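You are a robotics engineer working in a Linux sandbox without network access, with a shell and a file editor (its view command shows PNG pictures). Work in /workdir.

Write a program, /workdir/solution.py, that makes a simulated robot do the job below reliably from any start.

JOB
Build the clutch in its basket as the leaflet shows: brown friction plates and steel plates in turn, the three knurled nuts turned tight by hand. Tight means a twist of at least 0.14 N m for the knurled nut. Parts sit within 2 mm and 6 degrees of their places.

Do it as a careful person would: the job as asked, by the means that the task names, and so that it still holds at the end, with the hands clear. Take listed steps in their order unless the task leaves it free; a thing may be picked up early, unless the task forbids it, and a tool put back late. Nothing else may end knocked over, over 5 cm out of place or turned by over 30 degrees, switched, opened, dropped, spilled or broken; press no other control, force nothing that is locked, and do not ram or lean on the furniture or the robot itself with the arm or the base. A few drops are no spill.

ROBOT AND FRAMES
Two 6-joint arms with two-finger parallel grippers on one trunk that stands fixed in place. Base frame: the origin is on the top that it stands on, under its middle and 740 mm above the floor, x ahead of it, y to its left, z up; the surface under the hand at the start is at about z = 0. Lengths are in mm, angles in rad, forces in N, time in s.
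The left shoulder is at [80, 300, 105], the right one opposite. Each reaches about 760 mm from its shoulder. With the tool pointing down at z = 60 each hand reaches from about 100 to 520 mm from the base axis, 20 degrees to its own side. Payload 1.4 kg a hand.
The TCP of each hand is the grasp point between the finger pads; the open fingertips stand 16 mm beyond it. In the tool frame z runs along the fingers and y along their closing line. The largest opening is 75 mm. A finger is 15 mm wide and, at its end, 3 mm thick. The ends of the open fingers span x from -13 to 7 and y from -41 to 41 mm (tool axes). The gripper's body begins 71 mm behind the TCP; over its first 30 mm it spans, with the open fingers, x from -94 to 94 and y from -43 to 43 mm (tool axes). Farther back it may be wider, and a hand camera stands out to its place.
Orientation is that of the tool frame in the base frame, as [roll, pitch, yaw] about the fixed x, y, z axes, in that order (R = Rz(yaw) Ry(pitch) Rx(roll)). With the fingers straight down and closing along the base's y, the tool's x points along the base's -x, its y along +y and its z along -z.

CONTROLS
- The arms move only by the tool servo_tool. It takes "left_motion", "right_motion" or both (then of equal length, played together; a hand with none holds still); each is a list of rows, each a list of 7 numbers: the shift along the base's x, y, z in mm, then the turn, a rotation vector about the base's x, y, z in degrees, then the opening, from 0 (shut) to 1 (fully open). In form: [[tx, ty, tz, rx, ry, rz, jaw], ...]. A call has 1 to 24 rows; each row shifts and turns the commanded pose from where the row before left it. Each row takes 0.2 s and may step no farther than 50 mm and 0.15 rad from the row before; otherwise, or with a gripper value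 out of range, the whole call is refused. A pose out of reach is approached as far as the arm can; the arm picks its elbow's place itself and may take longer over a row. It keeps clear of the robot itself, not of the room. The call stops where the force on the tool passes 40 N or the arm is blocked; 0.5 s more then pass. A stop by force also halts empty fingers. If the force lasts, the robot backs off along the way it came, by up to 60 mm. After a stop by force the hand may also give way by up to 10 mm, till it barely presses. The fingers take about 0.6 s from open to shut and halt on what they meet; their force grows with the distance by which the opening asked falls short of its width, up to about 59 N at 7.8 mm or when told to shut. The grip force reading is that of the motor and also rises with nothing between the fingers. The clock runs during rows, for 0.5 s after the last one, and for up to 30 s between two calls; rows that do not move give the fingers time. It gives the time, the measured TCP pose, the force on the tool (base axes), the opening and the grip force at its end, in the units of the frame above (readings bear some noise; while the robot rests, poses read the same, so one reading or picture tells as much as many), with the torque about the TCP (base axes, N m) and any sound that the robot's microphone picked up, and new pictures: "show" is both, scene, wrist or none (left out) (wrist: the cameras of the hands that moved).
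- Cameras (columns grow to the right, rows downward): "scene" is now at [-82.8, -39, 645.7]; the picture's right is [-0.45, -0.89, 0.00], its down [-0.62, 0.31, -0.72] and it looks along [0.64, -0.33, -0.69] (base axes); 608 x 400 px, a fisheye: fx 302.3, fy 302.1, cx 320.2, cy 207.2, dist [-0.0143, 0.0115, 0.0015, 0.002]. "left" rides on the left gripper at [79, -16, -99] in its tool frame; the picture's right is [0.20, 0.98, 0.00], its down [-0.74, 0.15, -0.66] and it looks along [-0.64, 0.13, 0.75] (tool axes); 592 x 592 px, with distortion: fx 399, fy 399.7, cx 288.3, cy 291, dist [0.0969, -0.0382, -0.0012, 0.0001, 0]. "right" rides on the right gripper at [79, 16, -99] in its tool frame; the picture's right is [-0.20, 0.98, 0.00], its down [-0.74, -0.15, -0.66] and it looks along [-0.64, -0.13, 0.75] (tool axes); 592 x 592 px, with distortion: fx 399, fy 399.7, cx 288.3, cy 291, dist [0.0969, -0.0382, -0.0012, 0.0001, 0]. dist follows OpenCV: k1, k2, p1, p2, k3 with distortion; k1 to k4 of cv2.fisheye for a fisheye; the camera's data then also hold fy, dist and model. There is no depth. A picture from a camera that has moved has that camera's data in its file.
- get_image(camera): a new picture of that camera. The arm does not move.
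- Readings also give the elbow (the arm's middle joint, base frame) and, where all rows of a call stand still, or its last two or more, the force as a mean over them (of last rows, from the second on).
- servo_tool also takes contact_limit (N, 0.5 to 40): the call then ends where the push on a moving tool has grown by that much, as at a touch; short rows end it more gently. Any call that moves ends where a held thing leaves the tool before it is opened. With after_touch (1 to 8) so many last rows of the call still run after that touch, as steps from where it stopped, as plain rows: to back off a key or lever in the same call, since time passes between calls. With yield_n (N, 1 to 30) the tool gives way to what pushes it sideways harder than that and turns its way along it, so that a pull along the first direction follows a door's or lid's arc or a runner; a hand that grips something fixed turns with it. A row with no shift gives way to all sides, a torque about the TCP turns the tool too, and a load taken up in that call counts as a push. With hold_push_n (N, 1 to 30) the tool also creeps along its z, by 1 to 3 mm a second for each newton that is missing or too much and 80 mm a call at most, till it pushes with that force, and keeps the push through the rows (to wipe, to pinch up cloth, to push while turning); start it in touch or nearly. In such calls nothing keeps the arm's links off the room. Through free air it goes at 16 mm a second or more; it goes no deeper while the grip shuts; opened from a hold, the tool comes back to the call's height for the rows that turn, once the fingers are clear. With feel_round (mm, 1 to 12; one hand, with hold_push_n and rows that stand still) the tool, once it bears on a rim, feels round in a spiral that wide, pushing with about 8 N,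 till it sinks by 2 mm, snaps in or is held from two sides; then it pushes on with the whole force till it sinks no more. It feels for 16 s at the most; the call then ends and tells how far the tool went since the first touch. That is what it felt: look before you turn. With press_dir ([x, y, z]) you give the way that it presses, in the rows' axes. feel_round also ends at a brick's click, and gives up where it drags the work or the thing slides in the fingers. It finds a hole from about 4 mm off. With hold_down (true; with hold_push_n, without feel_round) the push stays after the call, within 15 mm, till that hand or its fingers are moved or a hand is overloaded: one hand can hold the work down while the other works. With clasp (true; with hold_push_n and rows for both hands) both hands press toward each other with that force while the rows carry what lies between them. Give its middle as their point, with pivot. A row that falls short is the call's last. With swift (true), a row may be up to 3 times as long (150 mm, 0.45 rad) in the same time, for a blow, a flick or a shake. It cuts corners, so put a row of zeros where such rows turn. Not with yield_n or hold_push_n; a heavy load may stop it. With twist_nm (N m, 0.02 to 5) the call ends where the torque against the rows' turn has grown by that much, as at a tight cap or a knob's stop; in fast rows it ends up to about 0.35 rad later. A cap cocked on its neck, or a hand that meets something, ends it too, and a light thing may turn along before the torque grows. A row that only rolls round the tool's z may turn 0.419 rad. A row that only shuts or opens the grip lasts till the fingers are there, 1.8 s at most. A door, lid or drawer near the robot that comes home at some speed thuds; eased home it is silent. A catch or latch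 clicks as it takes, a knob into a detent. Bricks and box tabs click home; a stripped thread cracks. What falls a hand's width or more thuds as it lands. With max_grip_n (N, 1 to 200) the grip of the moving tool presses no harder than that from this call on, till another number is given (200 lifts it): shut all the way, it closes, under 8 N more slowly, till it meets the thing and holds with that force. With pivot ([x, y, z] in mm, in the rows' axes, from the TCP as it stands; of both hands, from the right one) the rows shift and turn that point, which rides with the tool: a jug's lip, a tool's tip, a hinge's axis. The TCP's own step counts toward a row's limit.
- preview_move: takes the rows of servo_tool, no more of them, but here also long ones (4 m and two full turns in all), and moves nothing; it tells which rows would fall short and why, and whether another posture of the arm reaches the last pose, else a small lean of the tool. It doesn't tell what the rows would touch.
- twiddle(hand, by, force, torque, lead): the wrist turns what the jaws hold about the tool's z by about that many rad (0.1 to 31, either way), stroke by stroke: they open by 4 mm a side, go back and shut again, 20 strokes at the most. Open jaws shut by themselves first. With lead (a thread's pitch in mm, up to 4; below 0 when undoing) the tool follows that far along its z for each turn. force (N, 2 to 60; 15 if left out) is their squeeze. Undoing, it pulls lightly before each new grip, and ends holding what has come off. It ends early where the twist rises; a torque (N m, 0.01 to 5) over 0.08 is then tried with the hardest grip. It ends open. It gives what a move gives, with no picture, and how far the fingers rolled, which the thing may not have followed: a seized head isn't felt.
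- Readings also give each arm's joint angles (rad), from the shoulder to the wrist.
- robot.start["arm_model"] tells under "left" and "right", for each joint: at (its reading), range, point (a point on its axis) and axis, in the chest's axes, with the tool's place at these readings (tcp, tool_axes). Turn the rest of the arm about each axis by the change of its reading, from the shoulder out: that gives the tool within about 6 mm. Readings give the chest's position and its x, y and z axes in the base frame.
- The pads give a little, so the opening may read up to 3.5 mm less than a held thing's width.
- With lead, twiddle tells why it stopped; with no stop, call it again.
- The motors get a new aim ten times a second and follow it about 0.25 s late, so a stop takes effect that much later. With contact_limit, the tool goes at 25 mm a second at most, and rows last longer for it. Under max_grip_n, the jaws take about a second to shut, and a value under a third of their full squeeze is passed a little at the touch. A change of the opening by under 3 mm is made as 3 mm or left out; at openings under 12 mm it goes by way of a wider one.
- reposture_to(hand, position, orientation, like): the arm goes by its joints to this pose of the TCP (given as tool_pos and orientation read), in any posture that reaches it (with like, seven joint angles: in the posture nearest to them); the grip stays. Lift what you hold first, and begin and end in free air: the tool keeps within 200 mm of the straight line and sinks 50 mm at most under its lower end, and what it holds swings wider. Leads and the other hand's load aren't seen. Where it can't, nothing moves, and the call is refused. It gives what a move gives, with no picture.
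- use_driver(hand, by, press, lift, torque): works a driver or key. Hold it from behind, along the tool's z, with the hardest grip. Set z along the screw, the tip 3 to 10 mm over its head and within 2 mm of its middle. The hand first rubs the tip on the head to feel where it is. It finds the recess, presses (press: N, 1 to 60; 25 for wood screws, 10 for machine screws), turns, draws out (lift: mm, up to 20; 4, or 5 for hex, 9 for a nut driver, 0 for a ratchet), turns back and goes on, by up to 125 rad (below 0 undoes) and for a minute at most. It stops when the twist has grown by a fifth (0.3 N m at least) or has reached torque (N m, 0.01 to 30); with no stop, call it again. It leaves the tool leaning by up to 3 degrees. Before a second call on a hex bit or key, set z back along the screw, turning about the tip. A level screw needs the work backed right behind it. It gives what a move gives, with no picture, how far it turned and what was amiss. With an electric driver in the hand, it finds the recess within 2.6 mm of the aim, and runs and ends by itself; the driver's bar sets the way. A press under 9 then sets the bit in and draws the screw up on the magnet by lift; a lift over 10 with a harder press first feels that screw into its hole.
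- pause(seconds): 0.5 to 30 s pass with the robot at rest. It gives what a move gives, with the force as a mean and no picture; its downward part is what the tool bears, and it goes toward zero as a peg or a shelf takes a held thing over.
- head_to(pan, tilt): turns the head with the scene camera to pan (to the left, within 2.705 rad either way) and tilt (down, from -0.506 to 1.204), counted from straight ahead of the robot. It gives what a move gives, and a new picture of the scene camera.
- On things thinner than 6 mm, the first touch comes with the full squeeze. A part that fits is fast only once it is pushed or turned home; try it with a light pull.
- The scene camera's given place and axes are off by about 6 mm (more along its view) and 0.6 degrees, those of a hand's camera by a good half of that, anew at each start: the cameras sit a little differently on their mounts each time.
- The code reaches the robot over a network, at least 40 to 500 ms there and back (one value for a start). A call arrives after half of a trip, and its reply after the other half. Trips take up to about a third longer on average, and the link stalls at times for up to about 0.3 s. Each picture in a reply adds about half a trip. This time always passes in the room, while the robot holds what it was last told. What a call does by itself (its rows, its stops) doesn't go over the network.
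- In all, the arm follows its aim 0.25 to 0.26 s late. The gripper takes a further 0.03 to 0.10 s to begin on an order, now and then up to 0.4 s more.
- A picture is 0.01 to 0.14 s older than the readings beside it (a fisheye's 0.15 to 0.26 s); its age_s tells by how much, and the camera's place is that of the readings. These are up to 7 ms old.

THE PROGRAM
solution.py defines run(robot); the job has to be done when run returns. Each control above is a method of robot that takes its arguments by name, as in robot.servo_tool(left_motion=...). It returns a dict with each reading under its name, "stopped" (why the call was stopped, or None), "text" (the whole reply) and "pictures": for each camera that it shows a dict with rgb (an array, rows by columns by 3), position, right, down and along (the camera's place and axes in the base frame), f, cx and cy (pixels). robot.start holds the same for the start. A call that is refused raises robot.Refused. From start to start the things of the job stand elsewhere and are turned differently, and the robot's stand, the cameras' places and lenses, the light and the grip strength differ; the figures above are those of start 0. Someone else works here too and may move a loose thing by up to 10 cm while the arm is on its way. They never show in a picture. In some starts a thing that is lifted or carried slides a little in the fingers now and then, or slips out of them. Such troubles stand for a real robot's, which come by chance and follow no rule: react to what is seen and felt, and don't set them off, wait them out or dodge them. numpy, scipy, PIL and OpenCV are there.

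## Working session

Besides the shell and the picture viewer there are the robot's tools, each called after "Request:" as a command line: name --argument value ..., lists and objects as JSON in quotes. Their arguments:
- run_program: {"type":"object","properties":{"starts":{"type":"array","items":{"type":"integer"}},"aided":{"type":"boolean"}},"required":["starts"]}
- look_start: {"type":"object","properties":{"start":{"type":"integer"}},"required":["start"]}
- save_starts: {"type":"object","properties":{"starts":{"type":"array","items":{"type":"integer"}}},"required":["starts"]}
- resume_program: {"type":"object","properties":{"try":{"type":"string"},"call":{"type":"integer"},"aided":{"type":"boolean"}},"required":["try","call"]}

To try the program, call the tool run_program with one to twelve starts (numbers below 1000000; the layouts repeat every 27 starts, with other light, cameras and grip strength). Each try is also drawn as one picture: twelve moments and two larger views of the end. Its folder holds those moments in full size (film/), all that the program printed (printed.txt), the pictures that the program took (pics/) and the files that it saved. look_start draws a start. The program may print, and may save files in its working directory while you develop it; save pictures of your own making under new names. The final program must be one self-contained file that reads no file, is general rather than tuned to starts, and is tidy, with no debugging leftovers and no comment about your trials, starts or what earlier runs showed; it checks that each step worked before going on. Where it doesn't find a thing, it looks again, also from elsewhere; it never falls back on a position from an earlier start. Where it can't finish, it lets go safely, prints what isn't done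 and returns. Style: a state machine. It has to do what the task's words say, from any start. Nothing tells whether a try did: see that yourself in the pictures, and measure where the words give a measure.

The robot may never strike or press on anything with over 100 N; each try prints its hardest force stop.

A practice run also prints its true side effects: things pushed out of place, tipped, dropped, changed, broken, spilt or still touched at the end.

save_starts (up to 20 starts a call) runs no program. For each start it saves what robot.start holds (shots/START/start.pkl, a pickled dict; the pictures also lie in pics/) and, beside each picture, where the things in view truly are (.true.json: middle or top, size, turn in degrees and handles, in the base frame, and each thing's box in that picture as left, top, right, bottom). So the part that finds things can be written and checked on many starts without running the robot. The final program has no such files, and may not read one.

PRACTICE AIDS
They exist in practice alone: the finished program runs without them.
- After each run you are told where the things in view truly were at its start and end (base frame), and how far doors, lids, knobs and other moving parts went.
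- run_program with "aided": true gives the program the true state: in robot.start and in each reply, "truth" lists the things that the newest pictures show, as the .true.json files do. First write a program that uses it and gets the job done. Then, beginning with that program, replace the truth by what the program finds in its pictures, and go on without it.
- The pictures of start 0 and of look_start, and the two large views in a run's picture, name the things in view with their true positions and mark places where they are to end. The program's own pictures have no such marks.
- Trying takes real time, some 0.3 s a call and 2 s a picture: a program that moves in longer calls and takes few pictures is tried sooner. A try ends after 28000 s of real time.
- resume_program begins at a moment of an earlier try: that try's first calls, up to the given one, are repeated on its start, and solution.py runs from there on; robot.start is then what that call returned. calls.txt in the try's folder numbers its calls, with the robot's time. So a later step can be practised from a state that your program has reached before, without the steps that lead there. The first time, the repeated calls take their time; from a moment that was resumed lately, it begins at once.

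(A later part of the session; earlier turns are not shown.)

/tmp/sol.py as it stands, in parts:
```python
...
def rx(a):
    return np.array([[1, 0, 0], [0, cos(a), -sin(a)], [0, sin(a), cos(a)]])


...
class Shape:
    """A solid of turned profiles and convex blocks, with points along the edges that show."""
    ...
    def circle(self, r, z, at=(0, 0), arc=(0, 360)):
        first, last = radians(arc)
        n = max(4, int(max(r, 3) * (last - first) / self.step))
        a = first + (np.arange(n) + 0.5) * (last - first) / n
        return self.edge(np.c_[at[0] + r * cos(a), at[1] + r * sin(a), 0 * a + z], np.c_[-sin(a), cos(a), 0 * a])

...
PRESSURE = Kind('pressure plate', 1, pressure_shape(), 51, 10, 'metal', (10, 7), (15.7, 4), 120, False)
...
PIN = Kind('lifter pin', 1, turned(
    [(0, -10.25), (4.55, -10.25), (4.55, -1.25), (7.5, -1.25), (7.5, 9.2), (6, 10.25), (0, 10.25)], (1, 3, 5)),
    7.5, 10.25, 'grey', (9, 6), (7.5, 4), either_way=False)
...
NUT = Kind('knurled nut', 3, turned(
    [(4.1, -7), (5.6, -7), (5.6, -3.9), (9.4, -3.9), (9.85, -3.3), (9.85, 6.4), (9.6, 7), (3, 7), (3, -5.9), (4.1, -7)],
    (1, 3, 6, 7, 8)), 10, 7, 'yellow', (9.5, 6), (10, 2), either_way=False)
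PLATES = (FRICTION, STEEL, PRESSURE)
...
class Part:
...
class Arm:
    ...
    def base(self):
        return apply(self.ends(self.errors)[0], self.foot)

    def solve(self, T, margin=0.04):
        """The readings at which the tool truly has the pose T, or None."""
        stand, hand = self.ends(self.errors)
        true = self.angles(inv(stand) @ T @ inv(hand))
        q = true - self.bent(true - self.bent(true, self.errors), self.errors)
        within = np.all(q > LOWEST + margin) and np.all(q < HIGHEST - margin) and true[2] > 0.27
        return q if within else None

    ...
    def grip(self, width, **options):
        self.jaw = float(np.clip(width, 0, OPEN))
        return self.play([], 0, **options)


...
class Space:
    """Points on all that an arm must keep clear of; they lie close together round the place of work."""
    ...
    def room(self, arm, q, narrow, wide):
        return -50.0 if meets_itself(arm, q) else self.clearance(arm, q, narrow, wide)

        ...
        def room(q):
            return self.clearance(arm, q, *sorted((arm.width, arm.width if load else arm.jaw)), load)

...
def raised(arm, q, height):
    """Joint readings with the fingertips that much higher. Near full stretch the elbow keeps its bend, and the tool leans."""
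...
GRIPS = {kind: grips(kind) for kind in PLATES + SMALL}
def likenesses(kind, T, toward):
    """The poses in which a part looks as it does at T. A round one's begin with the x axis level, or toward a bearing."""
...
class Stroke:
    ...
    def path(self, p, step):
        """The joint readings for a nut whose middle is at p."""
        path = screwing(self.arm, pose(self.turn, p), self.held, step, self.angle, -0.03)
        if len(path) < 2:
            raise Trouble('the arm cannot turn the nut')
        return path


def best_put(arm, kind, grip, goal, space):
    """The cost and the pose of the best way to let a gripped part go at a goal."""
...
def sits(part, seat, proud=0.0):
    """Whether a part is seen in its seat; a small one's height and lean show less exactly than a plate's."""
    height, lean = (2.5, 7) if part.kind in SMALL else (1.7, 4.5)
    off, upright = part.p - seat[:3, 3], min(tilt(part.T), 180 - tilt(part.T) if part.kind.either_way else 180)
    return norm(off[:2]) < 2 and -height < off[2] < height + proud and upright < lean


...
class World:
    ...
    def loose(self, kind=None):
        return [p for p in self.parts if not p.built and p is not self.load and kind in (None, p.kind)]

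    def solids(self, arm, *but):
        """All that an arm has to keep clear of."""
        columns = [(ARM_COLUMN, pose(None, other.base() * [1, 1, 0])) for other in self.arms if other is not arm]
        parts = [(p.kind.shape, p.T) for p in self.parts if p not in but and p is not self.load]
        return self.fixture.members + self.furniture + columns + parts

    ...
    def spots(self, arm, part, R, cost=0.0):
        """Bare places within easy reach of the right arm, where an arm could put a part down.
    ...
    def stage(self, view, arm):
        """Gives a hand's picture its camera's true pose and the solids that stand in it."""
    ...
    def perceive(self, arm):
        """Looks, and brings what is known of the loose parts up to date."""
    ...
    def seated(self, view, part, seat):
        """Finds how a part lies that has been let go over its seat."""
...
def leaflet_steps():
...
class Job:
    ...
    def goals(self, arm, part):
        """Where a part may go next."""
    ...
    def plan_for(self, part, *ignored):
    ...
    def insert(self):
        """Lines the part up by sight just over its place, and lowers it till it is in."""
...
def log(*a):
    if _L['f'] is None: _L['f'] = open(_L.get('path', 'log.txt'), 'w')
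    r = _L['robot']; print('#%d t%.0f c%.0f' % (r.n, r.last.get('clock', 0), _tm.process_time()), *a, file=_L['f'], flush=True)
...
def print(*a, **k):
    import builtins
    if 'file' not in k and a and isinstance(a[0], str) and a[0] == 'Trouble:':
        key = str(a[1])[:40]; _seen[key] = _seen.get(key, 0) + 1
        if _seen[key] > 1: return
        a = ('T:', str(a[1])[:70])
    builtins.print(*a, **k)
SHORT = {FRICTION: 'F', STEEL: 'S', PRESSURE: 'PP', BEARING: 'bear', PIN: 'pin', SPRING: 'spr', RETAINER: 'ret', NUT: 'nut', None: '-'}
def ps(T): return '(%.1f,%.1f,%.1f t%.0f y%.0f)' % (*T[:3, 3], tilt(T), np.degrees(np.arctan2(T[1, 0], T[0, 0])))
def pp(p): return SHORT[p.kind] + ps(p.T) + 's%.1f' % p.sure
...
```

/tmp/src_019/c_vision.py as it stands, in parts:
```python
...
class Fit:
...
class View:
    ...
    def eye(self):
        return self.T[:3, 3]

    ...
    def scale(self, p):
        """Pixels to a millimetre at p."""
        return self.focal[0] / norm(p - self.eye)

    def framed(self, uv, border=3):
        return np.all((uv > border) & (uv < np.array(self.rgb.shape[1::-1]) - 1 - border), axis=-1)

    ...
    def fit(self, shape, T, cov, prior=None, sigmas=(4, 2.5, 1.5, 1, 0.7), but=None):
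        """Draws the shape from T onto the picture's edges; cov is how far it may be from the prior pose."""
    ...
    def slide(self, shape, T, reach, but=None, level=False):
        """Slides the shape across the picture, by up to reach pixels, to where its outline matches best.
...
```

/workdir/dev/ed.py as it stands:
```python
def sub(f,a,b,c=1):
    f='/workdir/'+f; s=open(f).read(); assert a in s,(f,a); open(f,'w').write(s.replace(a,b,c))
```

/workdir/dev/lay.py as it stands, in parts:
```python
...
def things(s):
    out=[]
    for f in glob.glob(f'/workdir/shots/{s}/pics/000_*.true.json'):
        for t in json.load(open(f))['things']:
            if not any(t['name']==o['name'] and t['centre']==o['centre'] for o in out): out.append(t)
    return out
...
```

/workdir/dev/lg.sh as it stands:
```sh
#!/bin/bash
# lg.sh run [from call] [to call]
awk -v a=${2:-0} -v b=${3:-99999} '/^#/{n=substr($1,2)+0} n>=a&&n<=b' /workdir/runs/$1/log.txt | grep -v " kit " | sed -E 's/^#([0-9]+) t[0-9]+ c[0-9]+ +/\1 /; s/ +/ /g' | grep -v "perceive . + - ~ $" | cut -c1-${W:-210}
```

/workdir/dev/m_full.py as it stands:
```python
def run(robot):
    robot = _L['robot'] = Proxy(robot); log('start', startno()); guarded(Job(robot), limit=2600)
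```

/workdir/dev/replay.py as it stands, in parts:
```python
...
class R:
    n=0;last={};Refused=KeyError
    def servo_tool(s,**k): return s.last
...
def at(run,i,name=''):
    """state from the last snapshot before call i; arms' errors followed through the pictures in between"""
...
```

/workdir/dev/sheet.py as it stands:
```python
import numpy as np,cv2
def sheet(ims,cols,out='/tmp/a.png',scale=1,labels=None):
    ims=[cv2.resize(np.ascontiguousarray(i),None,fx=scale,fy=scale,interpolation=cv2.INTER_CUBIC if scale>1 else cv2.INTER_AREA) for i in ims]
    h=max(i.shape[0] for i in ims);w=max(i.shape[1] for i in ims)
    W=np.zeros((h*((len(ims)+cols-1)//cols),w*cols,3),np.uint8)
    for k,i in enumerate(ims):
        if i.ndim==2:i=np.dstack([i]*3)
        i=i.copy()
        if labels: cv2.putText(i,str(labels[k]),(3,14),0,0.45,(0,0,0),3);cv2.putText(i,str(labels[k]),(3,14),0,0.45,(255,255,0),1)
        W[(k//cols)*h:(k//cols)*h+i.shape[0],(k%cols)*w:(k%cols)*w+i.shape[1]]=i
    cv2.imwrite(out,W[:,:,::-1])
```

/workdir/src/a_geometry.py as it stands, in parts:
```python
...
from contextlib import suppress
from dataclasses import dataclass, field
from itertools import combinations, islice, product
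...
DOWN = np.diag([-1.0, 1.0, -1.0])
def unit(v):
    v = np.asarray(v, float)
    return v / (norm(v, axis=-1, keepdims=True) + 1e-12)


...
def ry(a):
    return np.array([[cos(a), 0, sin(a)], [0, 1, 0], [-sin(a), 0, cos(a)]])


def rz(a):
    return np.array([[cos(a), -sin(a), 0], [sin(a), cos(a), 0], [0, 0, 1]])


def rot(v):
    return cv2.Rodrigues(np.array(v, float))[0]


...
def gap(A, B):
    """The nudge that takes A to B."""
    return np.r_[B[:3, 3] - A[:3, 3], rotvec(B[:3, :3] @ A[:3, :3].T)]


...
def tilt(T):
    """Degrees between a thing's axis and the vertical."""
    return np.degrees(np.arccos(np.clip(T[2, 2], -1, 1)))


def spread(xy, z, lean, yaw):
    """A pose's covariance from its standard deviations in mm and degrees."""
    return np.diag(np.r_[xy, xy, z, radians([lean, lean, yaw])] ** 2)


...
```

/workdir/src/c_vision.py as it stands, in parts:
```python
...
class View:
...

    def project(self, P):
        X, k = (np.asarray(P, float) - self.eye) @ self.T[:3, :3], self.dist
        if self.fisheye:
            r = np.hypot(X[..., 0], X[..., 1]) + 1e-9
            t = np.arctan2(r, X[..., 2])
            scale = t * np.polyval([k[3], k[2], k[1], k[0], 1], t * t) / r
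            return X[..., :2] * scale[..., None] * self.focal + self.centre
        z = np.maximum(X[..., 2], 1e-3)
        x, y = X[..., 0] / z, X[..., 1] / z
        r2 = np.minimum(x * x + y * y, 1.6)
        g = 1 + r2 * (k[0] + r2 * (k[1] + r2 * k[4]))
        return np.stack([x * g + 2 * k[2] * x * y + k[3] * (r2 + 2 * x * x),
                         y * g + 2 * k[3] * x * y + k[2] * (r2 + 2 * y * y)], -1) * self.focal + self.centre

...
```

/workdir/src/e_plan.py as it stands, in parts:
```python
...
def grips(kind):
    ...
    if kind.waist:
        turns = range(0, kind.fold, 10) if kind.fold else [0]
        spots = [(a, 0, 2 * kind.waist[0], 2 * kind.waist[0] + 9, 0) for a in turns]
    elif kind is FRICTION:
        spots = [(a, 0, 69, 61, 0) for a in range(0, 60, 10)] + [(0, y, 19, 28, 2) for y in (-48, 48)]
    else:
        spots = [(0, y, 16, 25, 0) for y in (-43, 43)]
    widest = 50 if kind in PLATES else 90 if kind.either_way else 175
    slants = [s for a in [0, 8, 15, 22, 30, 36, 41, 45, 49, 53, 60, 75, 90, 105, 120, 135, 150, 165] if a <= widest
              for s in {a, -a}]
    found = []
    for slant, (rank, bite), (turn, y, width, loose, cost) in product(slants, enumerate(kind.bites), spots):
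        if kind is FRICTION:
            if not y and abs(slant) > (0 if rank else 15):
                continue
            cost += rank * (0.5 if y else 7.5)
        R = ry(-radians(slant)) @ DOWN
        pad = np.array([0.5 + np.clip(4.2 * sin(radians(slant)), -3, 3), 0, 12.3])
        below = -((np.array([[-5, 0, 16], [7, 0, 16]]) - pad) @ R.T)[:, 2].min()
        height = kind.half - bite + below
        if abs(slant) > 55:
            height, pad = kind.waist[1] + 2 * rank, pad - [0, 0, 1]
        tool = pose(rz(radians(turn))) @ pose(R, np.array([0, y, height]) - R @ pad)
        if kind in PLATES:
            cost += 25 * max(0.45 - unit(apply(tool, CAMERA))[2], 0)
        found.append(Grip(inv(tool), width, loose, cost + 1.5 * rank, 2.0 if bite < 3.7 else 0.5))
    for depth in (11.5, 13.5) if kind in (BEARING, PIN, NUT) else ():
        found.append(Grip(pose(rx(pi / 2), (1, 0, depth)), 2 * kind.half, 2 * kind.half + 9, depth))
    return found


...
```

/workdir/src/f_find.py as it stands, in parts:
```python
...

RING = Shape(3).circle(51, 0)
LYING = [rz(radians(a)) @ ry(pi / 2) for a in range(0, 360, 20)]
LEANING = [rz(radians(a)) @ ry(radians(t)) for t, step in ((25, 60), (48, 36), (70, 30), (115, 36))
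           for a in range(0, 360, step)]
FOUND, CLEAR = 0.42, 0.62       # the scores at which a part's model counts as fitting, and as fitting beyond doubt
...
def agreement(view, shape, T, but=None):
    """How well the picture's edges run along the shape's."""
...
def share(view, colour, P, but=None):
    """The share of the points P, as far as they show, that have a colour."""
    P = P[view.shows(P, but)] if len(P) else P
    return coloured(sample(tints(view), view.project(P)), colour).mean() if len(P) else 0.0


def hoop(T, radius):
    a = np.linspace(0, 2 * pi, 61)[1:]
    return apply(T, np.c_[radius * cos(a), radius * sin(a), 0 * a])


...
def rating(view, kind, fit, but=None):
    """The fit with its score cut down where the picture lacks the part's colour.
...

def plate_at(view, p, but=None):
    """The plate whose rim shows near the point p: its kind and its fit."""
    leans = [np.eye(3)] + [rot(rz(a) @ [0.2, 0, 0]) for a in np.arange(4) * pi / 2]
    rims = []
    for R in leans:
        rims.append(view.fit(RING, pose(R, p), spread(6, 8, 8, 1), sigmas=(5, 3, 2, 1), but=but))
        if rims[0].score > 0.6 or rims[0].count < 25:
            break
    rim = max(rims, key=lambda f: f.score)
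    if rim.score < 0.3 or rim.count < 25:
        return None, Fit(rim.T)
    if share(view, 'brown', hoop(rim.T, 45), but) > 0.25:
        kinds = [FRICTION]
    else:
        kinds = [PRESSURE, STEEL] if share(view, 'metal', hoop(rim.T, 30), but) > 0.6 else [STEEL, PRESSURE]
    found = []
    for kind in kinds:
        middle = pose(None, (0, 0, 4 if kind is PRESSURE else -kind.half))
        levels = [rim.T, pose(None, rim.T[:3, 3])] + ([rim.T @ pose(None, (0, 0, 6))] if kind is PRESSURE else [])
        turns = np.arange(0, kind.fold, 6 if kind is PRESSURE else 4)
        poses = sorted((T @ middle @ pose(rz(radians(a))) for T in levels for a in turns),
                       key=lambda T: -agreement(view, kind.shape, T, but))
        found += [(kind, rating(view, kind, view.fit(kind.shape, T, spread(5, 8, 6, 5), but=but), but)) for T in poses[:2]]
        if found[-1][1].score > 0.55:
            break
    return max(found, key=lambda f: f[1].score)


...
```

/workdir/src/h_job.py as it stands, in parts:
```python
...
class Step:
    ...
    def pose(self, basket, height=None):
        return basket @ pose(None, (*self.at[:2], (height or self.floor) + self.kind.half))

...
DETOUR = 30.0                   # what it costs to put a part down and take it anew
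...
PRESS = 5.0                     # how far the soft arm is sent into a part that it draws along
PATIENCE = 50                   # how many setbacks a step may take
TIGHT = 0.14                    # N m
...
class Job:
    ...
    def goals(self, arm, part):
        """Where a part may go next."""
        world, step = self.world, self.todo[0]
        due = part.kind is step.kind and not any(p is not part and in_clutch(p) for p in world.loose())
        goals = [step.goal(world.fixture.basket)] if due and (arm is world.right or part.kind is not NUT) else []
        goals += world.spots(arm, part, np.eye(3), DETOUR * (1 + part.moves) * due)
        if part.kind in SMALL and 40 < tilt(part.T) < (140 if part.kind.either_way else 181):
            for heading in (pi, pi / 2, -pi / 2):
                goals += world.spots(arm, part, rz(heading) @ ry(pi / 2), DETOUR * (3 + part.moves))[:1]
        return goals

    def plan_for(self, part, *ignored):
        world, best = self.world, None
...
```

```bash
cd /workdir; W=230 dev/lg.sh 025_start289 523 575
```

```text
523 == grasp pin(164.5,-91.6,7.6 t90 y-108)s1.9TRUE(164.0,-93.3,7.0 t90 y-198 z[-3.0, 18.0]) 
529 grip 0 -> 13.3 tool (165.2,-81.2,19.5 t165 y-107)
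531 weigh True 0.59 [0.6 0.3 0.5|0.0 0.4 2.7] part (163.0,-91.6,46.9 t90 y-19) w13.3 F [-1.6 -0.3 -0.7] TRUE(162.6,-91.9,47.0 t90 y-198 z[36.0, 57.0])
531 == carry 
533 == put_down 
534 weigh True 0.66 [-0.0 -0.1 0.0|-0.0 0.8 -0.9] part (-130.4,-50.1,46.8 t90 y-51) w13.3 F [1.1 0.7 0.7] TRUE(-129.4,-48.8,47.0 t89 y-53 z[37.0, 57.0])
536 grip 24 -> 24.5 tool (-139.7,-54.1,19.5 t164 y37)
538 perceive r + - ~ pin(-133.6,-47.0,7.5 t90 y-54)s2.4
538 == choose todo10
538 == inspect pin(-133.6,-47.0,7.5 t90 y-54)s2.4TRUE(-133.6,-46.0,7.0 t90 y-54 z[-1.0, 16.0]) 
538 plan pin(-133.6,-47.0,7.5 t90 y-54)s2.4 r cost 67.5 slant 49 w15 held [ 8.27 0. 16.45] q [-0.67 0.54 1.89 1.06 0.96 0.92] -> spot (-190.0,-90.0,10.2 t0 y-68)
540 == grasp pin(-133.4,-45.8,7.5 t90 y-54)s2.2TRUE(-133.6,-46.0,7.0 t90 y-54 z[-1.0, 16.0]) 
544 !! TROUBLE the fingers did not get round the lifter pin
544 == recover 
545 == choose todo10
545 == inspect pin(-133.4,-45.8,7.5 t90 y-54)s2.2TRUE(-133.6,-46.0,7.0 t90 y-54 z[-1.0, 16.0]) 
545 plan pin(-133.4,-45.8,7.5 t90 y-54)s2.2 r cost 73.9 slant 49 w15 held [-6.7 0. 15.95] q [-0.47 0.29 2. 1.05 0.89 -1.97] -> spot (-190.0,-90.0,11.8 t0 y-143)
548 == grasp pin(-132.9,-44.6,7.5 t90 y-54)s2.5TRUE(-133.6,-46.0,7.0 t90 y-54 z[-1.0, 16.0]) 
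554 grip 0 -> 13.3 tool (-145.7,-52.9,17.6 t139 y-144)
555 CUT stopped in row 6 (right hand): the held thing left the tool; the commanded pose is now the measured one
556 !! TROUBLE the lifter pin is not in the fingers as it should be
556 == recover 
558 perceive r + pin(-144.0,-74.9,10.3 t179 y-0)s1.4 - ~ 
562 == choose todo10
562 == inspect pin(-144.4,-74.8,10.3 t179 y0)s1.1TRUE none 
562 plan pin(-144.4,-74.8,10.3 t179 y0)s1.1 None
564 plan pin(-144.0,-74.9,10.3 t179 y1)s2.2 None
564 == make_room pin(-144.0,-74.9,10.3 t179 y1)s2.2TRUE(-144.2,-75.0,10.0 t180 y8 z[0.0, 21.0]) 
564 == rake pin(-144.0,-74.9,10.3 t179 y1)s2.2TRUE(-144.2,-75.0,10.0 t180 y8 z[0.0, 21.0]) 
564 raking ('(-143.7,-79.3,27.2 t130 y-149)', '(-166.9,-40.8,27.2 t130 y-149)', array([-0.03, -0.25, 2.84, -0.36, 1.74, -1.45]))
569 == inspect pin(-167.3,-36.3,10.3 t179 y1)s0.0TRUE(-163.3,-44.5,10.0 t180 y9 z[0.0, 21.0]) 
571 perceive r + - ~ pin(-164.4,-42.9,10.3 t1 y1)s2.2
571 plan pin(-164.4,-42.9,10.3 t1 y1)s2.2 r cost 0.1 slant 0 w15 held [ 0.5 0. 17.25] q [-0.25 0.22 1.97 0.91 1.57 -0.02] -> seat (0.0,0.0,80.8 t0 y-2)
573 perceive r + - ~ pin(-162.7,-44.8,10.3 t179 y1)s2.2
573 plan pin(-162.7,-44.8,10.3 t179 y1)s2.2 None
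575 plan pin(-163.0,-44.3,10.3 t179 y1)s2.2 None
575 == make_room pin(-163.0,-44.3,10.3 t179 y1)s2.2TRUE(-163.3,-44.5,10.0 t180 y9 z[0.0, 21.0]) 
575 == rake pin(-163.0,-44.3,10.3 t179 y1)s2.2TRUE(-163.3,-44.5,10.0 t180 y9 z[0.0, 21.0]) 
575 raking ('(-162.6,-48.8,27.3 t130 y-149)', '(-173.0,-31.6,27.3 t130 y-149)', array([ 0.02, -0.46, 2.96, -0.26, 1.77, -1.42]))
```

View /tmp/a.png

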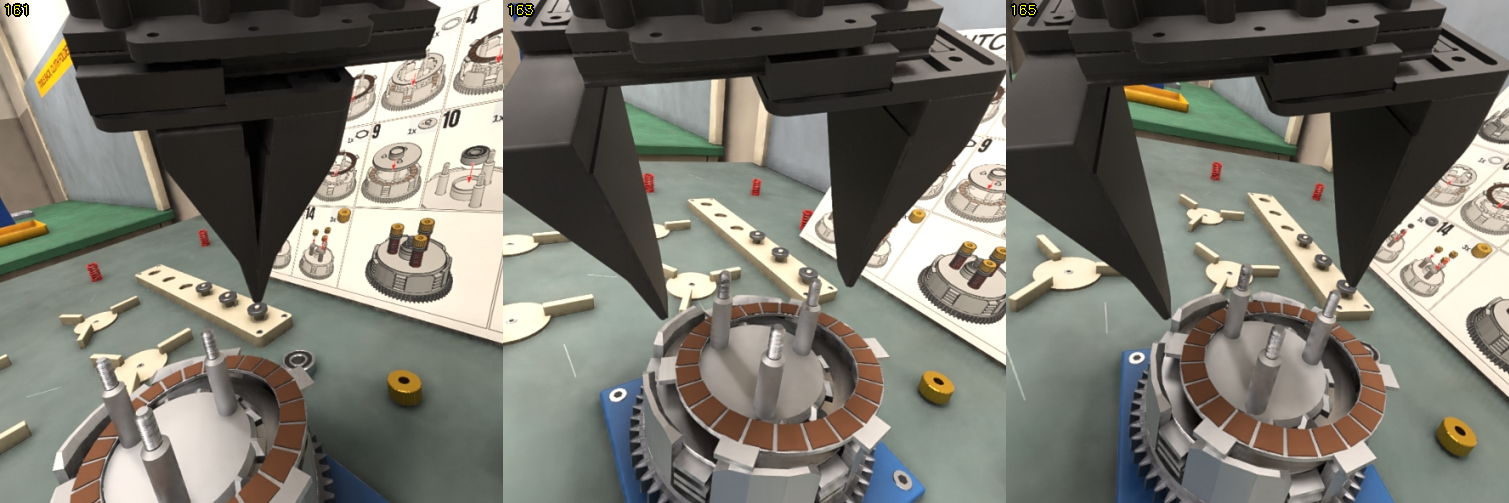

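```bash
cd /workdir; cat > /tmp/p1.py <<'E'
import sys,time; sys.path.insert(0,'/workdir/dev')
from replay import *
job,view,arm=at('025_start289',564,'choose');w=job.world
w.perceive(arm)
p=w.loose(PIN)[0];print(pp(p),norm((p.p-arm.base())[:2]),arm.base())
gl=job.goals(arm,p);print([(ps(g.T),round(g.cost)) for g in gl])
sol=w.solids(arm,p);sp=Space(sol,p.p)
for g in GRIPS[PIN]:
    ok=[]
    for T in likenesses(PIN,p.T,p.p-arm.base()):
        tool=T@inv(g.held);q=arm.solve(tool,.02) if tool[2,2]<-.5 and abs(tool[2,1])<.5 else None
        if q is not None: ok.append(min(sp.room(arm,raised(arm,q,h),*sorted((g.width,g.loose))) for h in (0,12,28,45)))
    if ok: print(round(g.slant),g.held[:3,3],len(ok),round(max(ok),1),[round(best_put(arm,PIN,g,x,Space(sol,x.T[:3,3]))[0],1) for x in gl])
E
python /tmp/p1.py
```

```text
pin(-144.0,-74.8,10.3 t179 y0)s2.2 306.60210221626807 [-302.59  187.57  101.95]
[('(0.0,0.0,80.8 t0 y-0)', 0), ('(-190.0,-90.0,10.2 t0 y-68)', 30), ('(-130.0,-30.0,10.2 t0 y-52)', 31), ('(-250.0,-130.0,10.2 t0 y-81)', 31), ('(-190.0,-90.0,7.5 t90 y112)', 90), ('(-190.0,-90.0,7.5 t90 y22)', 90), ('(-190.0,-90.0,7.5 t90 y-158)', 90)]
120 [6.96 0.   9.3 ] 4 -36.8 [inf, inf, inf, inf, inf, np.float64(2.1), np.float64(2.7)]
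120 [8.7 0.  8.3] 4 -38.8 [inf, inf, inf, inf, inf, np.float64(2.0), np.float64(2.3)]
120 [-5.96  0.    9.3 ] 4 -33.9 [inf, inf, inf, inf, inf, np.float64(1.1), np.float64(1.1)]
120 [-7.7  0.   8.3] 4 -35.9 [inf, inf, inf, inf, inf, np.float64(1.1), np.float64(1.1)]
135 [-5.3   0.    8.47] 13 -1.2 [inf, inf, inf, inf, inf, np.float64(2.8), inf]
135 [-6.71  0.    7.06] 13 -3.2 [inf, inf, inf, inf, inf, np.float64(2.8), inf]
135 [6.3  0.   8.47] 12 -4.0 [inf, inf, inf, inf, inf, np.float64(3.5), inf]
135 [7.71 0.   7.06] 12 -6.0 [inf, inf, inf, inf, inf, np.float64(3.4), inf]
150 [-3.6   0.    7.84] 14 0.5 [inf, inf, inf, inf, inf, inf, inf]
150 [-4.6  0.   6.1] 14 -1.5 [inf, inf, inf, inf, inf, inf, inf]
150 [4.6  0.   7.84] 15 1.0 [inf, inf, inf, inf, inf, inf, inf]
150 [5.6 0.  6.1] 15 -1.0 [inf, inf, inf, inf, inf, inf, inf]
165 [-1.62  0.    7.44] 15 2.4 [inf, inf, inf, inf, inf, inf, inf]
165 [-2.14  0.    5.5 ] 15 0.4 [inf, inf, inf, inf, inf, inf, inf]
165 [2.62 0.   7.44] 17 2.6 [inf, inf, inf, inf, inf, inf, inf]
165 [3.14 0.   5.5 ] 17 0.6 [inf, inf, inf, inf, inf, inf, inf]
```

```bash
cd /workdir; for d in runs/0{19,20,23,24,25}_start*; do grep -H -A12 "left the tool" $d/log.txt | grep -E "TROUBLE|perceive . \+ [A-Za-z]|seated|== (check|search)" | sed -E 's/runs\/(.*)\/log.txt-/\1 /; s/ t[0-9]+ c[0-9]+ +/ /' | cut -c1-150 | head -6; done | head -120; grep -c "t1[67][0-9] y" runs/0{19,20,23,24,25}_start*/log.txt | grep -v ":0"| head -0; grep -E "== grasp (nut|pin)\([^)]* t1[67][0-9] " runs/0{19,20,23,24,25}_start*/log.txt | cut -c1-170
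```

```text
019_start109 #181 == check  
019_start109 #182 seated F 0.58 n0 (-0.4,-0.3,53.1 t0 y-0) off [-0.4 -0.3 0.1|-0.1 -0.0 -0.1] TRUE(0.0,0.0,53.0 t0 y150 z[52.0, 55.0]) turn 0.0
019_start97 #171 !! TROUBLE the friction plate is not in the fingers as it should be
019_start97 #173 perceive r + F(-203.3,38.3,2.1 t0 y-0)s1.4 -  ~ 
runs/020_start108/log.txt:#62 !! TROUBLE the right arm did not get through: stopped in row 4 (right hand): the held thing left the tool; the commanded
020_start108 #64 perceive r + S(61.2,157.4,7.2 t8 y15)s1.4 -  ~ 
runs/020_start108/log.txt:#138 !! TROUBLE the right arm did not get through: stopped in row 3 (right hand): the held thing left the tool; the commande
020_start108 #198 !! TROUBLE the friction plate is not in the fingers as it should be
020_start108 #201 perceive r + F(-221.6,95.0,2.7 t0 y27)s0.7 -  ~ 
runs/020_start113/log.txt:#182 !! TROUBLE the right arm did not get through: stopped in row 4 (right hand): the held thing left the tool; the commande
020_start113 #184 perceive r + PP(-222.2,-147.3,9.3 t0 y41)s1.0 -  ~ 
025_start198 #160 !! TROUBLE the friction plate is not in the fingers as it should be
025_start198 #160 == check  
025_start198 #161 seated F 0.32 n0 (-0.7,0.4,51.3 t1 y-3) off [-0.7 0.4 -1.7|-1.0 0.7 -2.6] TRUE(0.0,1.0,48.0 t0 y-90 z[46.0, 50.0]) turn -0.0
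025_start198 #163 seated F 0.27 n0 (-0.2,-0.4,54.1 t7 y-3) off [-0.2 -0.4 1.1|3.1 -6.5 -2.7] TRUE(0.0,1.0,48.0 t0 y-90 z[46.0, 50.0]) turn -0.1
025_start198 #165 seated F 0.26 n0 (0.4,-2.0,63.9 t6 y1) off [0.4 -2.0 10.9|0.8 5.8 1.0] TRUE(6.0,-4.0,62.0 t5 y-81 z[54.0, 70.0]) turn 0.1
025_start198 #165 !! TROUBLE the friction plate does not sit in its place
025_start203 #151 !! TROUBLE the steel plate is not in the fingers as it should be
025_start203 #153 perceive r + S(-109.5,-297.7,13.9 t0 y4)s1.5 -  ~ 
025_start289 #39 !! TROUBLE the friction plate is not in the fingers as it should be
025_start289 #41 perceive r + F(28.7,309.4,13.5 t0 y40)s1.4 -  ~ 
025_start289 #556 !! TROUBLE the lifter pin is not in the fingers as it should be
025_start289 #558 perceive r + pin(-144.0,-74.9,10.3 t179 y-0)s1.4 -  ~ 
025_start316 #151 == check  
025_start316 #152 seated F 0.68 n0 (0.0,-0.1,53.4 t0 y1) off [0.0 -0.1 0.4|-0.3 -0.2 1.1] TRUE(-0.7,-0.7,53.0 t0 y-209 z[52.0, 55.0]) turn 0.3
```

```bash
cd /workdir; cat > /tmp/e3.py <<'E'
import sys; sys.path.insert(0,'/workdir/dev')
from ed import sub
# grips for parts that stand on their heads
sub('src/e_plan.py',"""        R = ry(-radians(slant)) @ DOWN
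        pad = np.array([0.5 + np.clip(4.2 * sin(radians(slant)), -3, 3), 0, 12.3])
        below = -((np.array([[-5, 0, 16], [7, 0, 16]]) - pad) @ R.T)[:, 2].min()
        height = kind.half - bite + below
        if abs(slant) > 55:
            height, pad = kind.waist[1] + 2 * rank, pad - [0, 0, 1]
""","""        R, upside_down = ry(-radians(slant)) @ DOWN, abs(slant) > 100
        pad = np.array([0.5 + np.clip(4.2 * sin(radians(slant)), -3, 3) * (-1 if upside_down else 1), 0, 12.3])
        corners = ((np.array([[-5, 0, 16], [7, 0, 16]]) - pad) @ R.T)[:, 2]
        height = kind.half - bite - corners.min()
        if upside_down:
            height = kind.half - 1 - 1.5 * rank - corners.max()
        elif abs(slant) > 55:
            height, pad = kind.waist[1] + 2 * rank, pad - [0, 0, 1]
""")
sub('src/e_plan.py',"75, 90, 105, 120, 135, 150, 165]","75, 90, 105, 120, 128, 135, 142, 150, 165]")
sub('src/h_job.py',"PATIENCE = 50 ","PATIENCE = 90 ")
# stray plates
sub('src/f_find.py',"""RING = Shape(3).circle(51, 0)
""","""RING = Shape(3).circle(51, 0)
BAND = Shape(3).circle(51, 0).circle(38.5, 0)
ASKEW = [np.eye(3)] + [rot(rz(a) @ [0.19 * k, 0, 0]) for k in range(1, 7) for a in np.linspace(0, 2 * pi, 5 * k + 2)[1:]]
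""")
sub('src/f_find.py','''def plate_at(view, p, but=None):
    """The plate whose rim shows near the point p: its kind and its fit."""
    leans = [np.eye(3)] + [rot(rz(a) @ [0.2, 0, 0]) for a in np.arange(4) * pi / 2]
    rims = []
    for R in leans:
        rims.append(view.fit(RING, pose(R, p), spread(6, 8, 8, 1), sigmas=(5, 3, 2, 1), but=but))
''','''def plate_on(view, kind, rim, but=None):
    """The best fit of a kind of plate whose upper rim has about the given pose."""
    middle = pose(None, (0, 0, 4 if kind is PRESSURE else -kind.half))
    rims = [rim, pose(None, rim[:3, 3])] + ([rim @ pose(None, (0, 0, 6))] if kind is PRESSURE else [])
    turns = np.arange(0, kind.fold, 6 if kind is PRESSURE else 4)
    poses = sorted((T @ middle @ pose(rz(radians(a))) for T in rims for a in turns),
                   key=lambda T: -agreement(view, kind.shape, T, but))
    return max((rating(view, kind, view.fit(kind.shape, T, spread(5, 8, 6, 5), but=but), but) for T in poses[:2]),
               key=lambda f: f.score)


def stray_plate(view, part):
    """The best fit of a plate that lies anyhow on the basket or leans on it."""
    shape, coarse = RING if part.kind is PRESSURE else BAND, view.shrunk(3)
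    places = [(0, 0, 75)] + [rz(k * pi / 3) @ [70, 0, 55] for k in range(6)]
    rims = []
    for p in [np.array(p) for p in places if view.framed(view.project(p))]:
        guesses = [pose(R, view.eye + k * (p - view.eye)) for R in ASKEW for k in (0.82, 0.91, 1, 1.1)]
        slid = [coarse.slide(shape, T, int(45 * coarse.scale(p))) for T in guesses if T[:3, 2] @ unit(view.eye - p) > 0.25]
        slid = [f for f in slid if 10 < f.T[2, 3] < 115 and f.T[2, 3] > 45 * sin(radians(tilt(f.T)))]
        for guess in sorted(slid, key=lambda f: -f.score * min(f.count, 0.7 * len(shape.points)))[:8]:
            rims.append(view.fit(shape, guess.T, spread(8, 8, 7, 1), sigmas=(7, 5, 3, 2, 1), but=part))
    fits = []
    for rim in sorted(rims, key=lambda f: -f.score * min(f.count, 0.7 * len(shape.points))):
        if len(fits) < 6 and all(norm(gap(rim.T, other)[:3]) > 4 for other, _ in fits):
            fits.append((rim.T, plate_on(view, part.kind, rim.T, part)))
    return max([fit for _, fit in fits] + [Fit(part.T)], key=lambda f: f.score)


def plate_at(view, p):
    """The plate whose rim shows near the point p: its kind and its fit."""
    leans = [np.eye(3)] + [rot(rz(a) @ [0.2, 0, 0]) for a in np.arange(4) * pi / 2]
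    rims = []
    for R in leans:
        rims.append(view.fit(RING, pose(R, p), spread(6, 8, 8, 1), sigmas=(5, 3, 2, 1)))
''')
sub('src/f_find.py',"""    if share(view, 'brown', hoop(rim.T, 45), but) > 0.25:""","""    if share(view, 'brown', hoop(rim.T, 45)) > 0.25:""")
sub('src/f_find.py',"""hoop(rim.T, 30), but) > 0.6""","""hoop(rim.T, 30)) > 0.6""")
sub('src/f_find.py',"""        middle = pose(None, (0, 0, 4 if kind is PRESSURE else -kind.half))
        levels = [rim.T, pose(None, rim.T[:3, 3])] + ([rim.T @ pose(None, (0, 0, 6))] if kind is PRESSURE else [])
        turns = np.arange(0, kind.fold, 6 if kind is PRESSURE else 4)
        poses = sorted((T @ middle @ pose(rz(radians(a))) for T in levels for a in turns),
                       key=lambda T: -agreement(view, kind.shape, T, but))
        found += [(kind, rating(view, kind, view.fit(kind.shape, T, spread(5, 8, 6, 5), but=but), but)) for T in poses[:2]]
""","""        found.append((kind, plate_on(view, kind, rim.T)))
""")
sub('src/c_vision.py','''    def project(self, P):''','''    def shrunk(self, factor):
        """A coarser copy, with nothing standing in front of things."""
        view = copy(self)
        view.rgb, view.soft = (cv2.resize(image, None, fx=1 / factor, fy=1 / factor, interpolation=cv2.INTER_AREA)
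                               for image in (self.rgb, self.soft))
        view.focal, view.centre, view.solids, view.cache = self.focal / factor, (self.centre + 0.5) / factor - 0.5, [], {}
        return view

    def project(self, P):''')
sub('src/a_geometry.py',"from dataclasses import","from copy import copy\nfrom dataclasses import")
E
python /tmp/e3.py; ./build.sh dev/m_full.py; python /tmp/p1.py | tail -14; cat > /tmp/s1.py <<'E'
import sys,time; sys.path.insert(0,'/workdir/dev')
from replay import *
run='025_start198'
for i in (161,163,165):
    job,view,arm=at(run,i,'check');w=job.world;p=job.part
    t=time.process_time();f=stray_plate(view,p);print(i,ps(f.T),'%.2f'%f.score,f.count,'%.1fs'%(time.process_time()-t))
E
python /tmp/s1.py
```

```text
135 [0.96 0.   8.87] 12 -0.0 [inf, inf, inf, inf, inf, np.float64(4.5), inf]
135 [-0.1   0.    9.93] 12 1.5 [inf, inf, inf, inf, inf, np.float64(4.5), inf]
142 [0.67 0.   9.21] 13 3.5 [inf, inf, inf, inf, inf, inf, inf]
142 [ 1.59  0.   10.39] 13 5.0 [inf, inf, inf, inf, inf, inf, inf]
142 [0.71 0.   8.72] 12 3.6 [inf, inf, inf, inf, inf, np.float64(14.7), inf]
142 [-0.21  0.    9.9 ] 12 5.1 [inf, inf, inf, inf, inf, np.float64(14.8), inf]
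150 [0.68 0.   8.97] 14 3.5 [inf, inf, inf, inf, inf, inf, inf]
150 [ 1.43  0.   10.27] 14 5.0 [inf, inf, inf, inf, inf, inf, inf]
150 [0.57 0.   8.54] 15 3.6 [inf, inf, inf, inf, inf, inf, inf]
150 [-0.18  0.    9.84] 15 5.1 [inf, inf, inf, inf, inf, inf, inf]
165 [0.48 0.   8.17] 15 3.6 [inf, inf, inf, inf, inf, inf, inf]
165 [0.87 0.   9.62] 15 5.1 [inf, inf, inf, inf, inf, inf, inf]
165 [0.59 0.   7.92] 17 3.6 [inf, inf, inf, inf, inf, inf, inf]
165 [0.2  0.   9.37] 17 5.1 [inf, inf, inf, inf, inf, inf, inf]
161 (6.2,-4.8,63.1 t5 y39) 0.59 409 3.9s
163 (6.3,-4.2,62.5 t5 y9) 0.68 588 4.9s
165 (6.3,-4.3,62.5 t5 y9) 0.65 593 5.0s
```

```bash
cd /workdir; python - <<'E'
import sys; sys.path.insert(0,'/workdir/dev')
from ed import sub
sub('src/e_plan.py',"height = kind.half - 1 - 1.5 * rank - corners.max()","height = kind.half - 2 - 1.5 * rank - corners.max()")
E
./build.sh dev/m_full.py; cat > /tmp/p2.py <<'E'
import sys,time; sys.path.insert(0,'/workdir/dev')
from replay import *
job,view,arm=at('025_start289',564,'choose');w=job.world
w.perceive(arm)
p=w.loose(PIN)[0]
for kind in (PIN,NUT):
  p.kind=kind; job.todo=[s for s in leaflet_steps() if s.kind is kind]
  for xy in ((-144,-75),(-163,-44),(-200,-100),(-40,-100),(90,0),(-40,235),(-180,60),(80,-90),(190,100)):
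    p.T=pose(rx(pi),(*xy,kind.half));t=time.time()
    pl=job.plan_for(p);print(kind.name,xy,round(norm((p.p-arm.base())[:2])),pl and (pl.arm.hand,round(pl.cost),round(pl.grip.slant),ps(pl.put)),'%.1f'%(time.time()-t))
E
python /tmp/p2.py
```

```text
lifter pin (-144, -75) 307 ('right', 96, 135, '(-190.0,-90.0,13.5 t90 y139)') 0.8
lifter pin (-163, -44) 270 ('right', 96, 135, '(-190.0,-90.0,13.5 t90 y139)') 0.7
lifter pin (-200, -100) 305 ('right', 96, 135, '(-250.0,-130.0,13.5 t90 y126)') 0.5
lifter pin (-40, -100) 389 ('right', 97, 135, '(-130.0,-50.0,13.5 t90 y153)') 1.0
lifter pin (90, 0) 435 None 1.4
lifter pin (-40, 235) 267 None 0.9
lifter pin (-180, 60) 177 ('right', 100, 135, '(-130.0,-50.0,13.5 t90 y153)') 0.9
lifter pin (80, -90) 473 ('right', 99, 135, '(-130.0,-50.0,13.5 t90 y153)') 0.9
lifter pin (190, 100) 500 None 0.9
knurled nut (-144, -75) 307 ('right', 95, 135, '(-190.0,-90.0,12.8 t90 y139)') 0.7
knurled nut (-163, -44) 270 ('right', 95, 135, '(-190.0,-90.0,12.8 t90 y139)') 0.7
knurled nut (-200, -100) 305 ('right', 95, 135, '(-250.0,-130.0,12.8 t90 y126)') 0.5
knurled nut (-40, -100) 389 ('right', 96, 135, '(-130.0,-50.0,12.8 t90 y153)') 1.0
knurled nut (90, 0) 435 None 1.4
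knurled nut (-40, 235) 267 ('left', 111, 142, '(-50.0,390.0,18.9 t90 y129)') 0.9
knurled nut (-180, 60) 177 ('right', 99, 135, '(-130.0,-50.0,12.8 t90 y153)') 0.9
knurled nut (80, -90) 473 ('right', 98, 135, '(-130.0,-50.0,12.8 t90 y153)') 0.9
knurled nut (190, 100) 500 ('right', 97, 135, '(-130.0,-50.0,12.8 t90 y153)') 0.9
```

```bash
cd /workdir; cat > /tmp/s2.py <<'E'
# false positives: the picture of one step's check, asked for the NEXT step's part
import sys,time,re; sys.path.insert(0,'/workdir/dev')
from replay import *
for run in sys.argv[1:]:
    out=[]
    for l in open(f'/workdir/runs/{run}/log.txt'):
        m=re.match(r'#(\d+).* seated (\w+) (\S+)',l)
        if not m: continue
        i=int(m[1]);job,view,arm=at(run,i,'check');w=job.world
        if len(job.todo)<2: continue
        done=job.part;w.seated(view,done,job.todo[0].pose(w.fixture.basket));done.built=True
        step=job.todo[1];seat=step.pose(w.fixture.basket);p=Part(step.kind,seat);w.parts.append(p);w.stage(view,arm)
        w.seated(view,p,seat)
        s='%s %.2f%s'%(SHORT[step.kind],p.score,'!' if sits(p,seat) else '')
        if step.kind in PLATES: f=stray_plate(view,p); s+='/%.2f'%f.score+(ps(f.T) if f.score>.35 else '')
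        out.append(s)
    print(run[4:],' | '.join(out),flush=True)
E
(python /tmp/s2.py 025_start193 025_start201 025_start212 > /tmp/o1 2>&1 &  python /tmp/s2.py 025_start200 025_start230 025_start196 > /tmp/o2 2>&1; wait); cat /tmp/o1 /tmp/o2
```

```text
Traceback (most recent call last):
  File "/tmp/s2.py", line 11, in <module>
    done=job.part;w.seated(view,done,job.todo[0].pose(w.fixture.basket));done.built=True
                  ~~~~~~~~^^^^^^^^^^^^^^^^^^^^^^^^^^^^^^^^^^^^^^^^^^^^^^
  File "/workdir/dev/soldev.py", line 2557, in g
    if after: after(r, c, *a, **k)
              ~~~~~^^^^^^^^^^^^^^^
  File "/workdir/dev/soldev.py", line 2604, in <lambda>
    wrap(World, 'seated', None, lambda r, c, w, v, p, seat: log('   seated', SHORT[p.kind], '%.2f n0' % p.score, ps(p.T), 'off', gs(gap(seat, p.T)), true_of(p), 'turn %.1f' % np.degrees(gap(pose(), w.fixture.basket)[5])))
                                                                                                                                                     ~~~~~~~^^^
  File "/workdir/dev/soldev.py", line 2630, in true_of
    if 'K' not in _L and _L['robot'].start.get('truth'): t = _L['robot'].start['truth'] + t
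                         ^^^^^^^^^^^^^^^^^
AttributeError: 'R' object has no attribute 'start'
Traceback (most recent call last):
  File "/tmp/s2.py", line 11, in <module>
    done=job.part;w.seated(view,done,job.todo[0].pose(w.fixture.basket));done.built=True
                  ~~~~~~~~^^^^^^^^^^^^^^^^^^^^^^^^^^^^^^^^^^^^^^^^^^^^^^
  File "/workdir/dev/soldev.py", line 2557, in g
    if after: after(r, c, *a, **k)
              ~~~~~^^^^^^^^^^^^^^^
  File "/workdir/dev/soldev.py", line 2604, in <lambda>
    wrap(World, 'seated', None, lambda r, c, w, v, p, seat: log('   seated', SHORT[p.kind], '%.2f n0' % p.score, ps(p.T), 'off', gs(gap(seat, p.T)), true_of(p), 'turn %.1f' % np.degrees(gap(pose(), w.fixture.basket)[5])))
                                                                                                                                                     ~~~~~~~^^^
  File "/workdir/dev/soldev.py", line 2630, in true_of
    if 'K' not in _L and _L['robot'].start.get('truth'): t = _L['robot'].start['truth'] + t
                         ^^^^^^^^^^^^^^^^^
AttributeError: 'R' object has no attribute 'start'
```

```bash
cd /workdir; python - <<'E'
import sys; sys.path.insert(0,'/workdir/dev')
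from ed import sub
sub('src/h_job.py',"""DETOUR * (3 + part.moves))[:1]
""","""DETOUR * (3 + part.moves))[:1]
        if part.kind in (PIN, NUT) and tilt(part.T) > 140:
            goals += world.spots(arm, part, rx(pi), DETOUR * (5 + part.moves))[:1]
""")
sub('dev/replay.py',"n=0;last={};","n=0;last={};start={};")
E
./build.sh dev/m_full.py; python /tmp/p2.py | grep -E "90, 0|235|190, 100"; (python /tmp/s2.py 025_start193 025_start201 025_start212 > /tmp/o1 2>&1 &  python /tmp/s2.py 025_start200 025_start230 025_start196 > /tmp/o2 2>&1; wait); cat /tmp/o1 /tmp/o2
```

```text
lifter pin (90, 0) 435 ('right', 152, 165, '(-130.0,-50.0,10.2 t180 y126)') 1.6
lifter pin (-40, 235) 267 ('right', 153, 150, '(-50.0,370.0,10.2 t180 y141)') 1.2
lifter pin (190, 100) 500 ('right', 156, 150, '(-50.0,370.0,10.2 t180 y141)') 1.1
knurled nut (90, 0) 435 ('right', 153, 165, '(-130.0,-50.0,7.0 t180 y126)') 1.6
knurled nut (-40, 235) 267 ('left', 111, 142, '(-50.0,390.0,18.9 t90 y129)') 1.1
knurled nut (190, 100) 500 ('right', 97, 135, '(-130.0,-50.0,12.8 t90 y153)') 1.0
start193 S 0.22/0.25 | F 0.00!/0.00 | S 0.16/0.55(71.7,11.7,118.2 t33 y8) | F 0.00!/0.00 | S 0.65/0.54(70.3,5.7,119.2 t33 y5) | F 0.00!/0.00 | PP 0.05/0.29 | bear 0.33! | pin 0.57 | spr 0.00! | spr 0.00! | spr 0.00! | ret 0.17 | ret 0.14 | ret 0.08! | nut 0.00!
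start201 S 0.22/0.26 | F 0.00!/0.00 | S 0.24/0.32 | F 0.00!/0.00 | S 0.16/0.31 | F 0.00!/0.00 | PP 0.09/0.21 | bear 0.31! | pin 0.76 | spr 0.00! | spr 0.00! | spr 0.00! | ret 0.09 | ret 0.26 | ret 0.12 | nut 0.00!
start212 S 0.26/0.29 | F 0.00!/0.00 | S 0.23/0.30 | F 0.00!/0.00 | S 0.16/0.32 | F 0.00!/0.00 | PP 0.16/0.15 | bear 0.32 | pin 0.59 | spr 0.00! | spr 0.00! | spr 0.00! | ret 0.11! | ret 0.03 | ret 0.21 | nut 0.00!
start200 S 0.43/0.34 | F 0.00!/0.00 | S 0.49/0.25 | F 0.00!/0.00 | S 0.09/0.26 | F 0.00!/0.00 | PP 0.17/0.19 | bear 0.31! | pin 0.48 | spr 0.00! | spr 0.00! | spr 0.00! | ret 0.11 | ret 0.07! | ret 0.16 | nut 0.00!
start230 S 0.27/0.27 | F 0.00!/0.00 | S 0.20/0.28 | F 0.00!/0.00 | S 0.69/0.26 | F 0.00!/0.00 | PP 0.12/0.24 | bear 0.31! | pin 0.57 | spr 0.00! | spr 0.00! | spr 0.00! | ret 0.16 | ret 0.08! | ret 0.16! | nut 0.00!
start196 S 0.53/0.28 | F 0.00!/0.00 | S 0.21/0.69(54.2,8.4,133.4 t35 y31) | F 0.00!/0.00 | S 0.06/0.72(69.3,3.5,120.4 t34 y30) | F 0.00!/0.00 | PP 0.10/0.26 | bear 0.41 | pin 0.60 | spr 0.00! | spr 0.00! | spr 0.00! | ret 0.15 | ret 0.02! | ret 0.11! | nut 0.00!
```

```bash
cd /workdir; sed -i "s/'!' if sits(p,seat) else '')/('!' if sits(p,seat) else '')+(ps(p.T) if p.score>.4 else ''))/; s/(ps(f.T) if f.score>.35 else '')/(ps(f.T)+'n%d'%f.count if f.score>.35 else '')/" /tmp/s2.py; (python /tmp/s2.py 025_start193 025_start201 > /tmp/o1 2>&1 &  python /tmp/s2.py 025_start200 025_start230 025_start196 > /tmp/o2 2>&1; wait); cat /tmp/o1 /tmp/o2 | tr '|' '\n' | grep "("; grep -h " seated " runs/02[345]_start*/log.txt | awk '{print $5, $6}' | sort | awk '{a[$1]=a[$1]" "$2} END{for(k in a){n=split(a[k],v," "); print k,n,v[1],v[2],v[3],v[int(n/10)+1],v[int(n/2)]}}'
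```

```text
 S 0.16/0.55(71.7,11.7,118.2 t33 y8)n334 
 S 0.65(0.2,0.2,47.5 t0 y2)/0.54(70.3,5.7,119.2 t33 y5)n334 
 pin 0.57(-1.6,-0.1,74.0 t1 y0) 
 pin 0.76(-1.6,0.0,73.2 t0 y0) 
start200 S 0.43(0.8,1.1,36.4 t1 y1)/0.34 
 S 0.49(0.5,0.3,41.6 t1 y-0)/0.25 
 pin 0.48(-1.5,-0.2,74.5 t0 y-1) 
 S 0.69(0.4,-0.4,46.9 t1 y1)/0.26 
 pin 0.57(2.4,0.1,73.6 t1 y1) 
start196 S 0.53(0.0,-0.3,37.5 t2 y2)/0.28 
 S 0.21/0.69(54.2,8.4,133.4 t35 y31)n355 
 S 0.06/0.72(69.3,3.5,120.4 t34 y30)n325 
 bear 0.41(1.8,1.3,69.8 t5 y-0) 
 pin 0.60(-1.1,0.9,74.4 t1 y-0) 
PP 34 0.50 0.52 0.56 0.57 0.62
S 108 0.61 0.63 0.63 0.64 0.68
F 146 0.26 0.27 0.32 0.58 0.64
ret 90 0.51 0.52 0.52 0.55 0.63
spr 90 0.58 0.60 0.60 0.65 0.69
pin 30 0.55 0.55 0.57 0.57 0.61
bear 34 0.56 0.59 0.59 0.59 0.63
```

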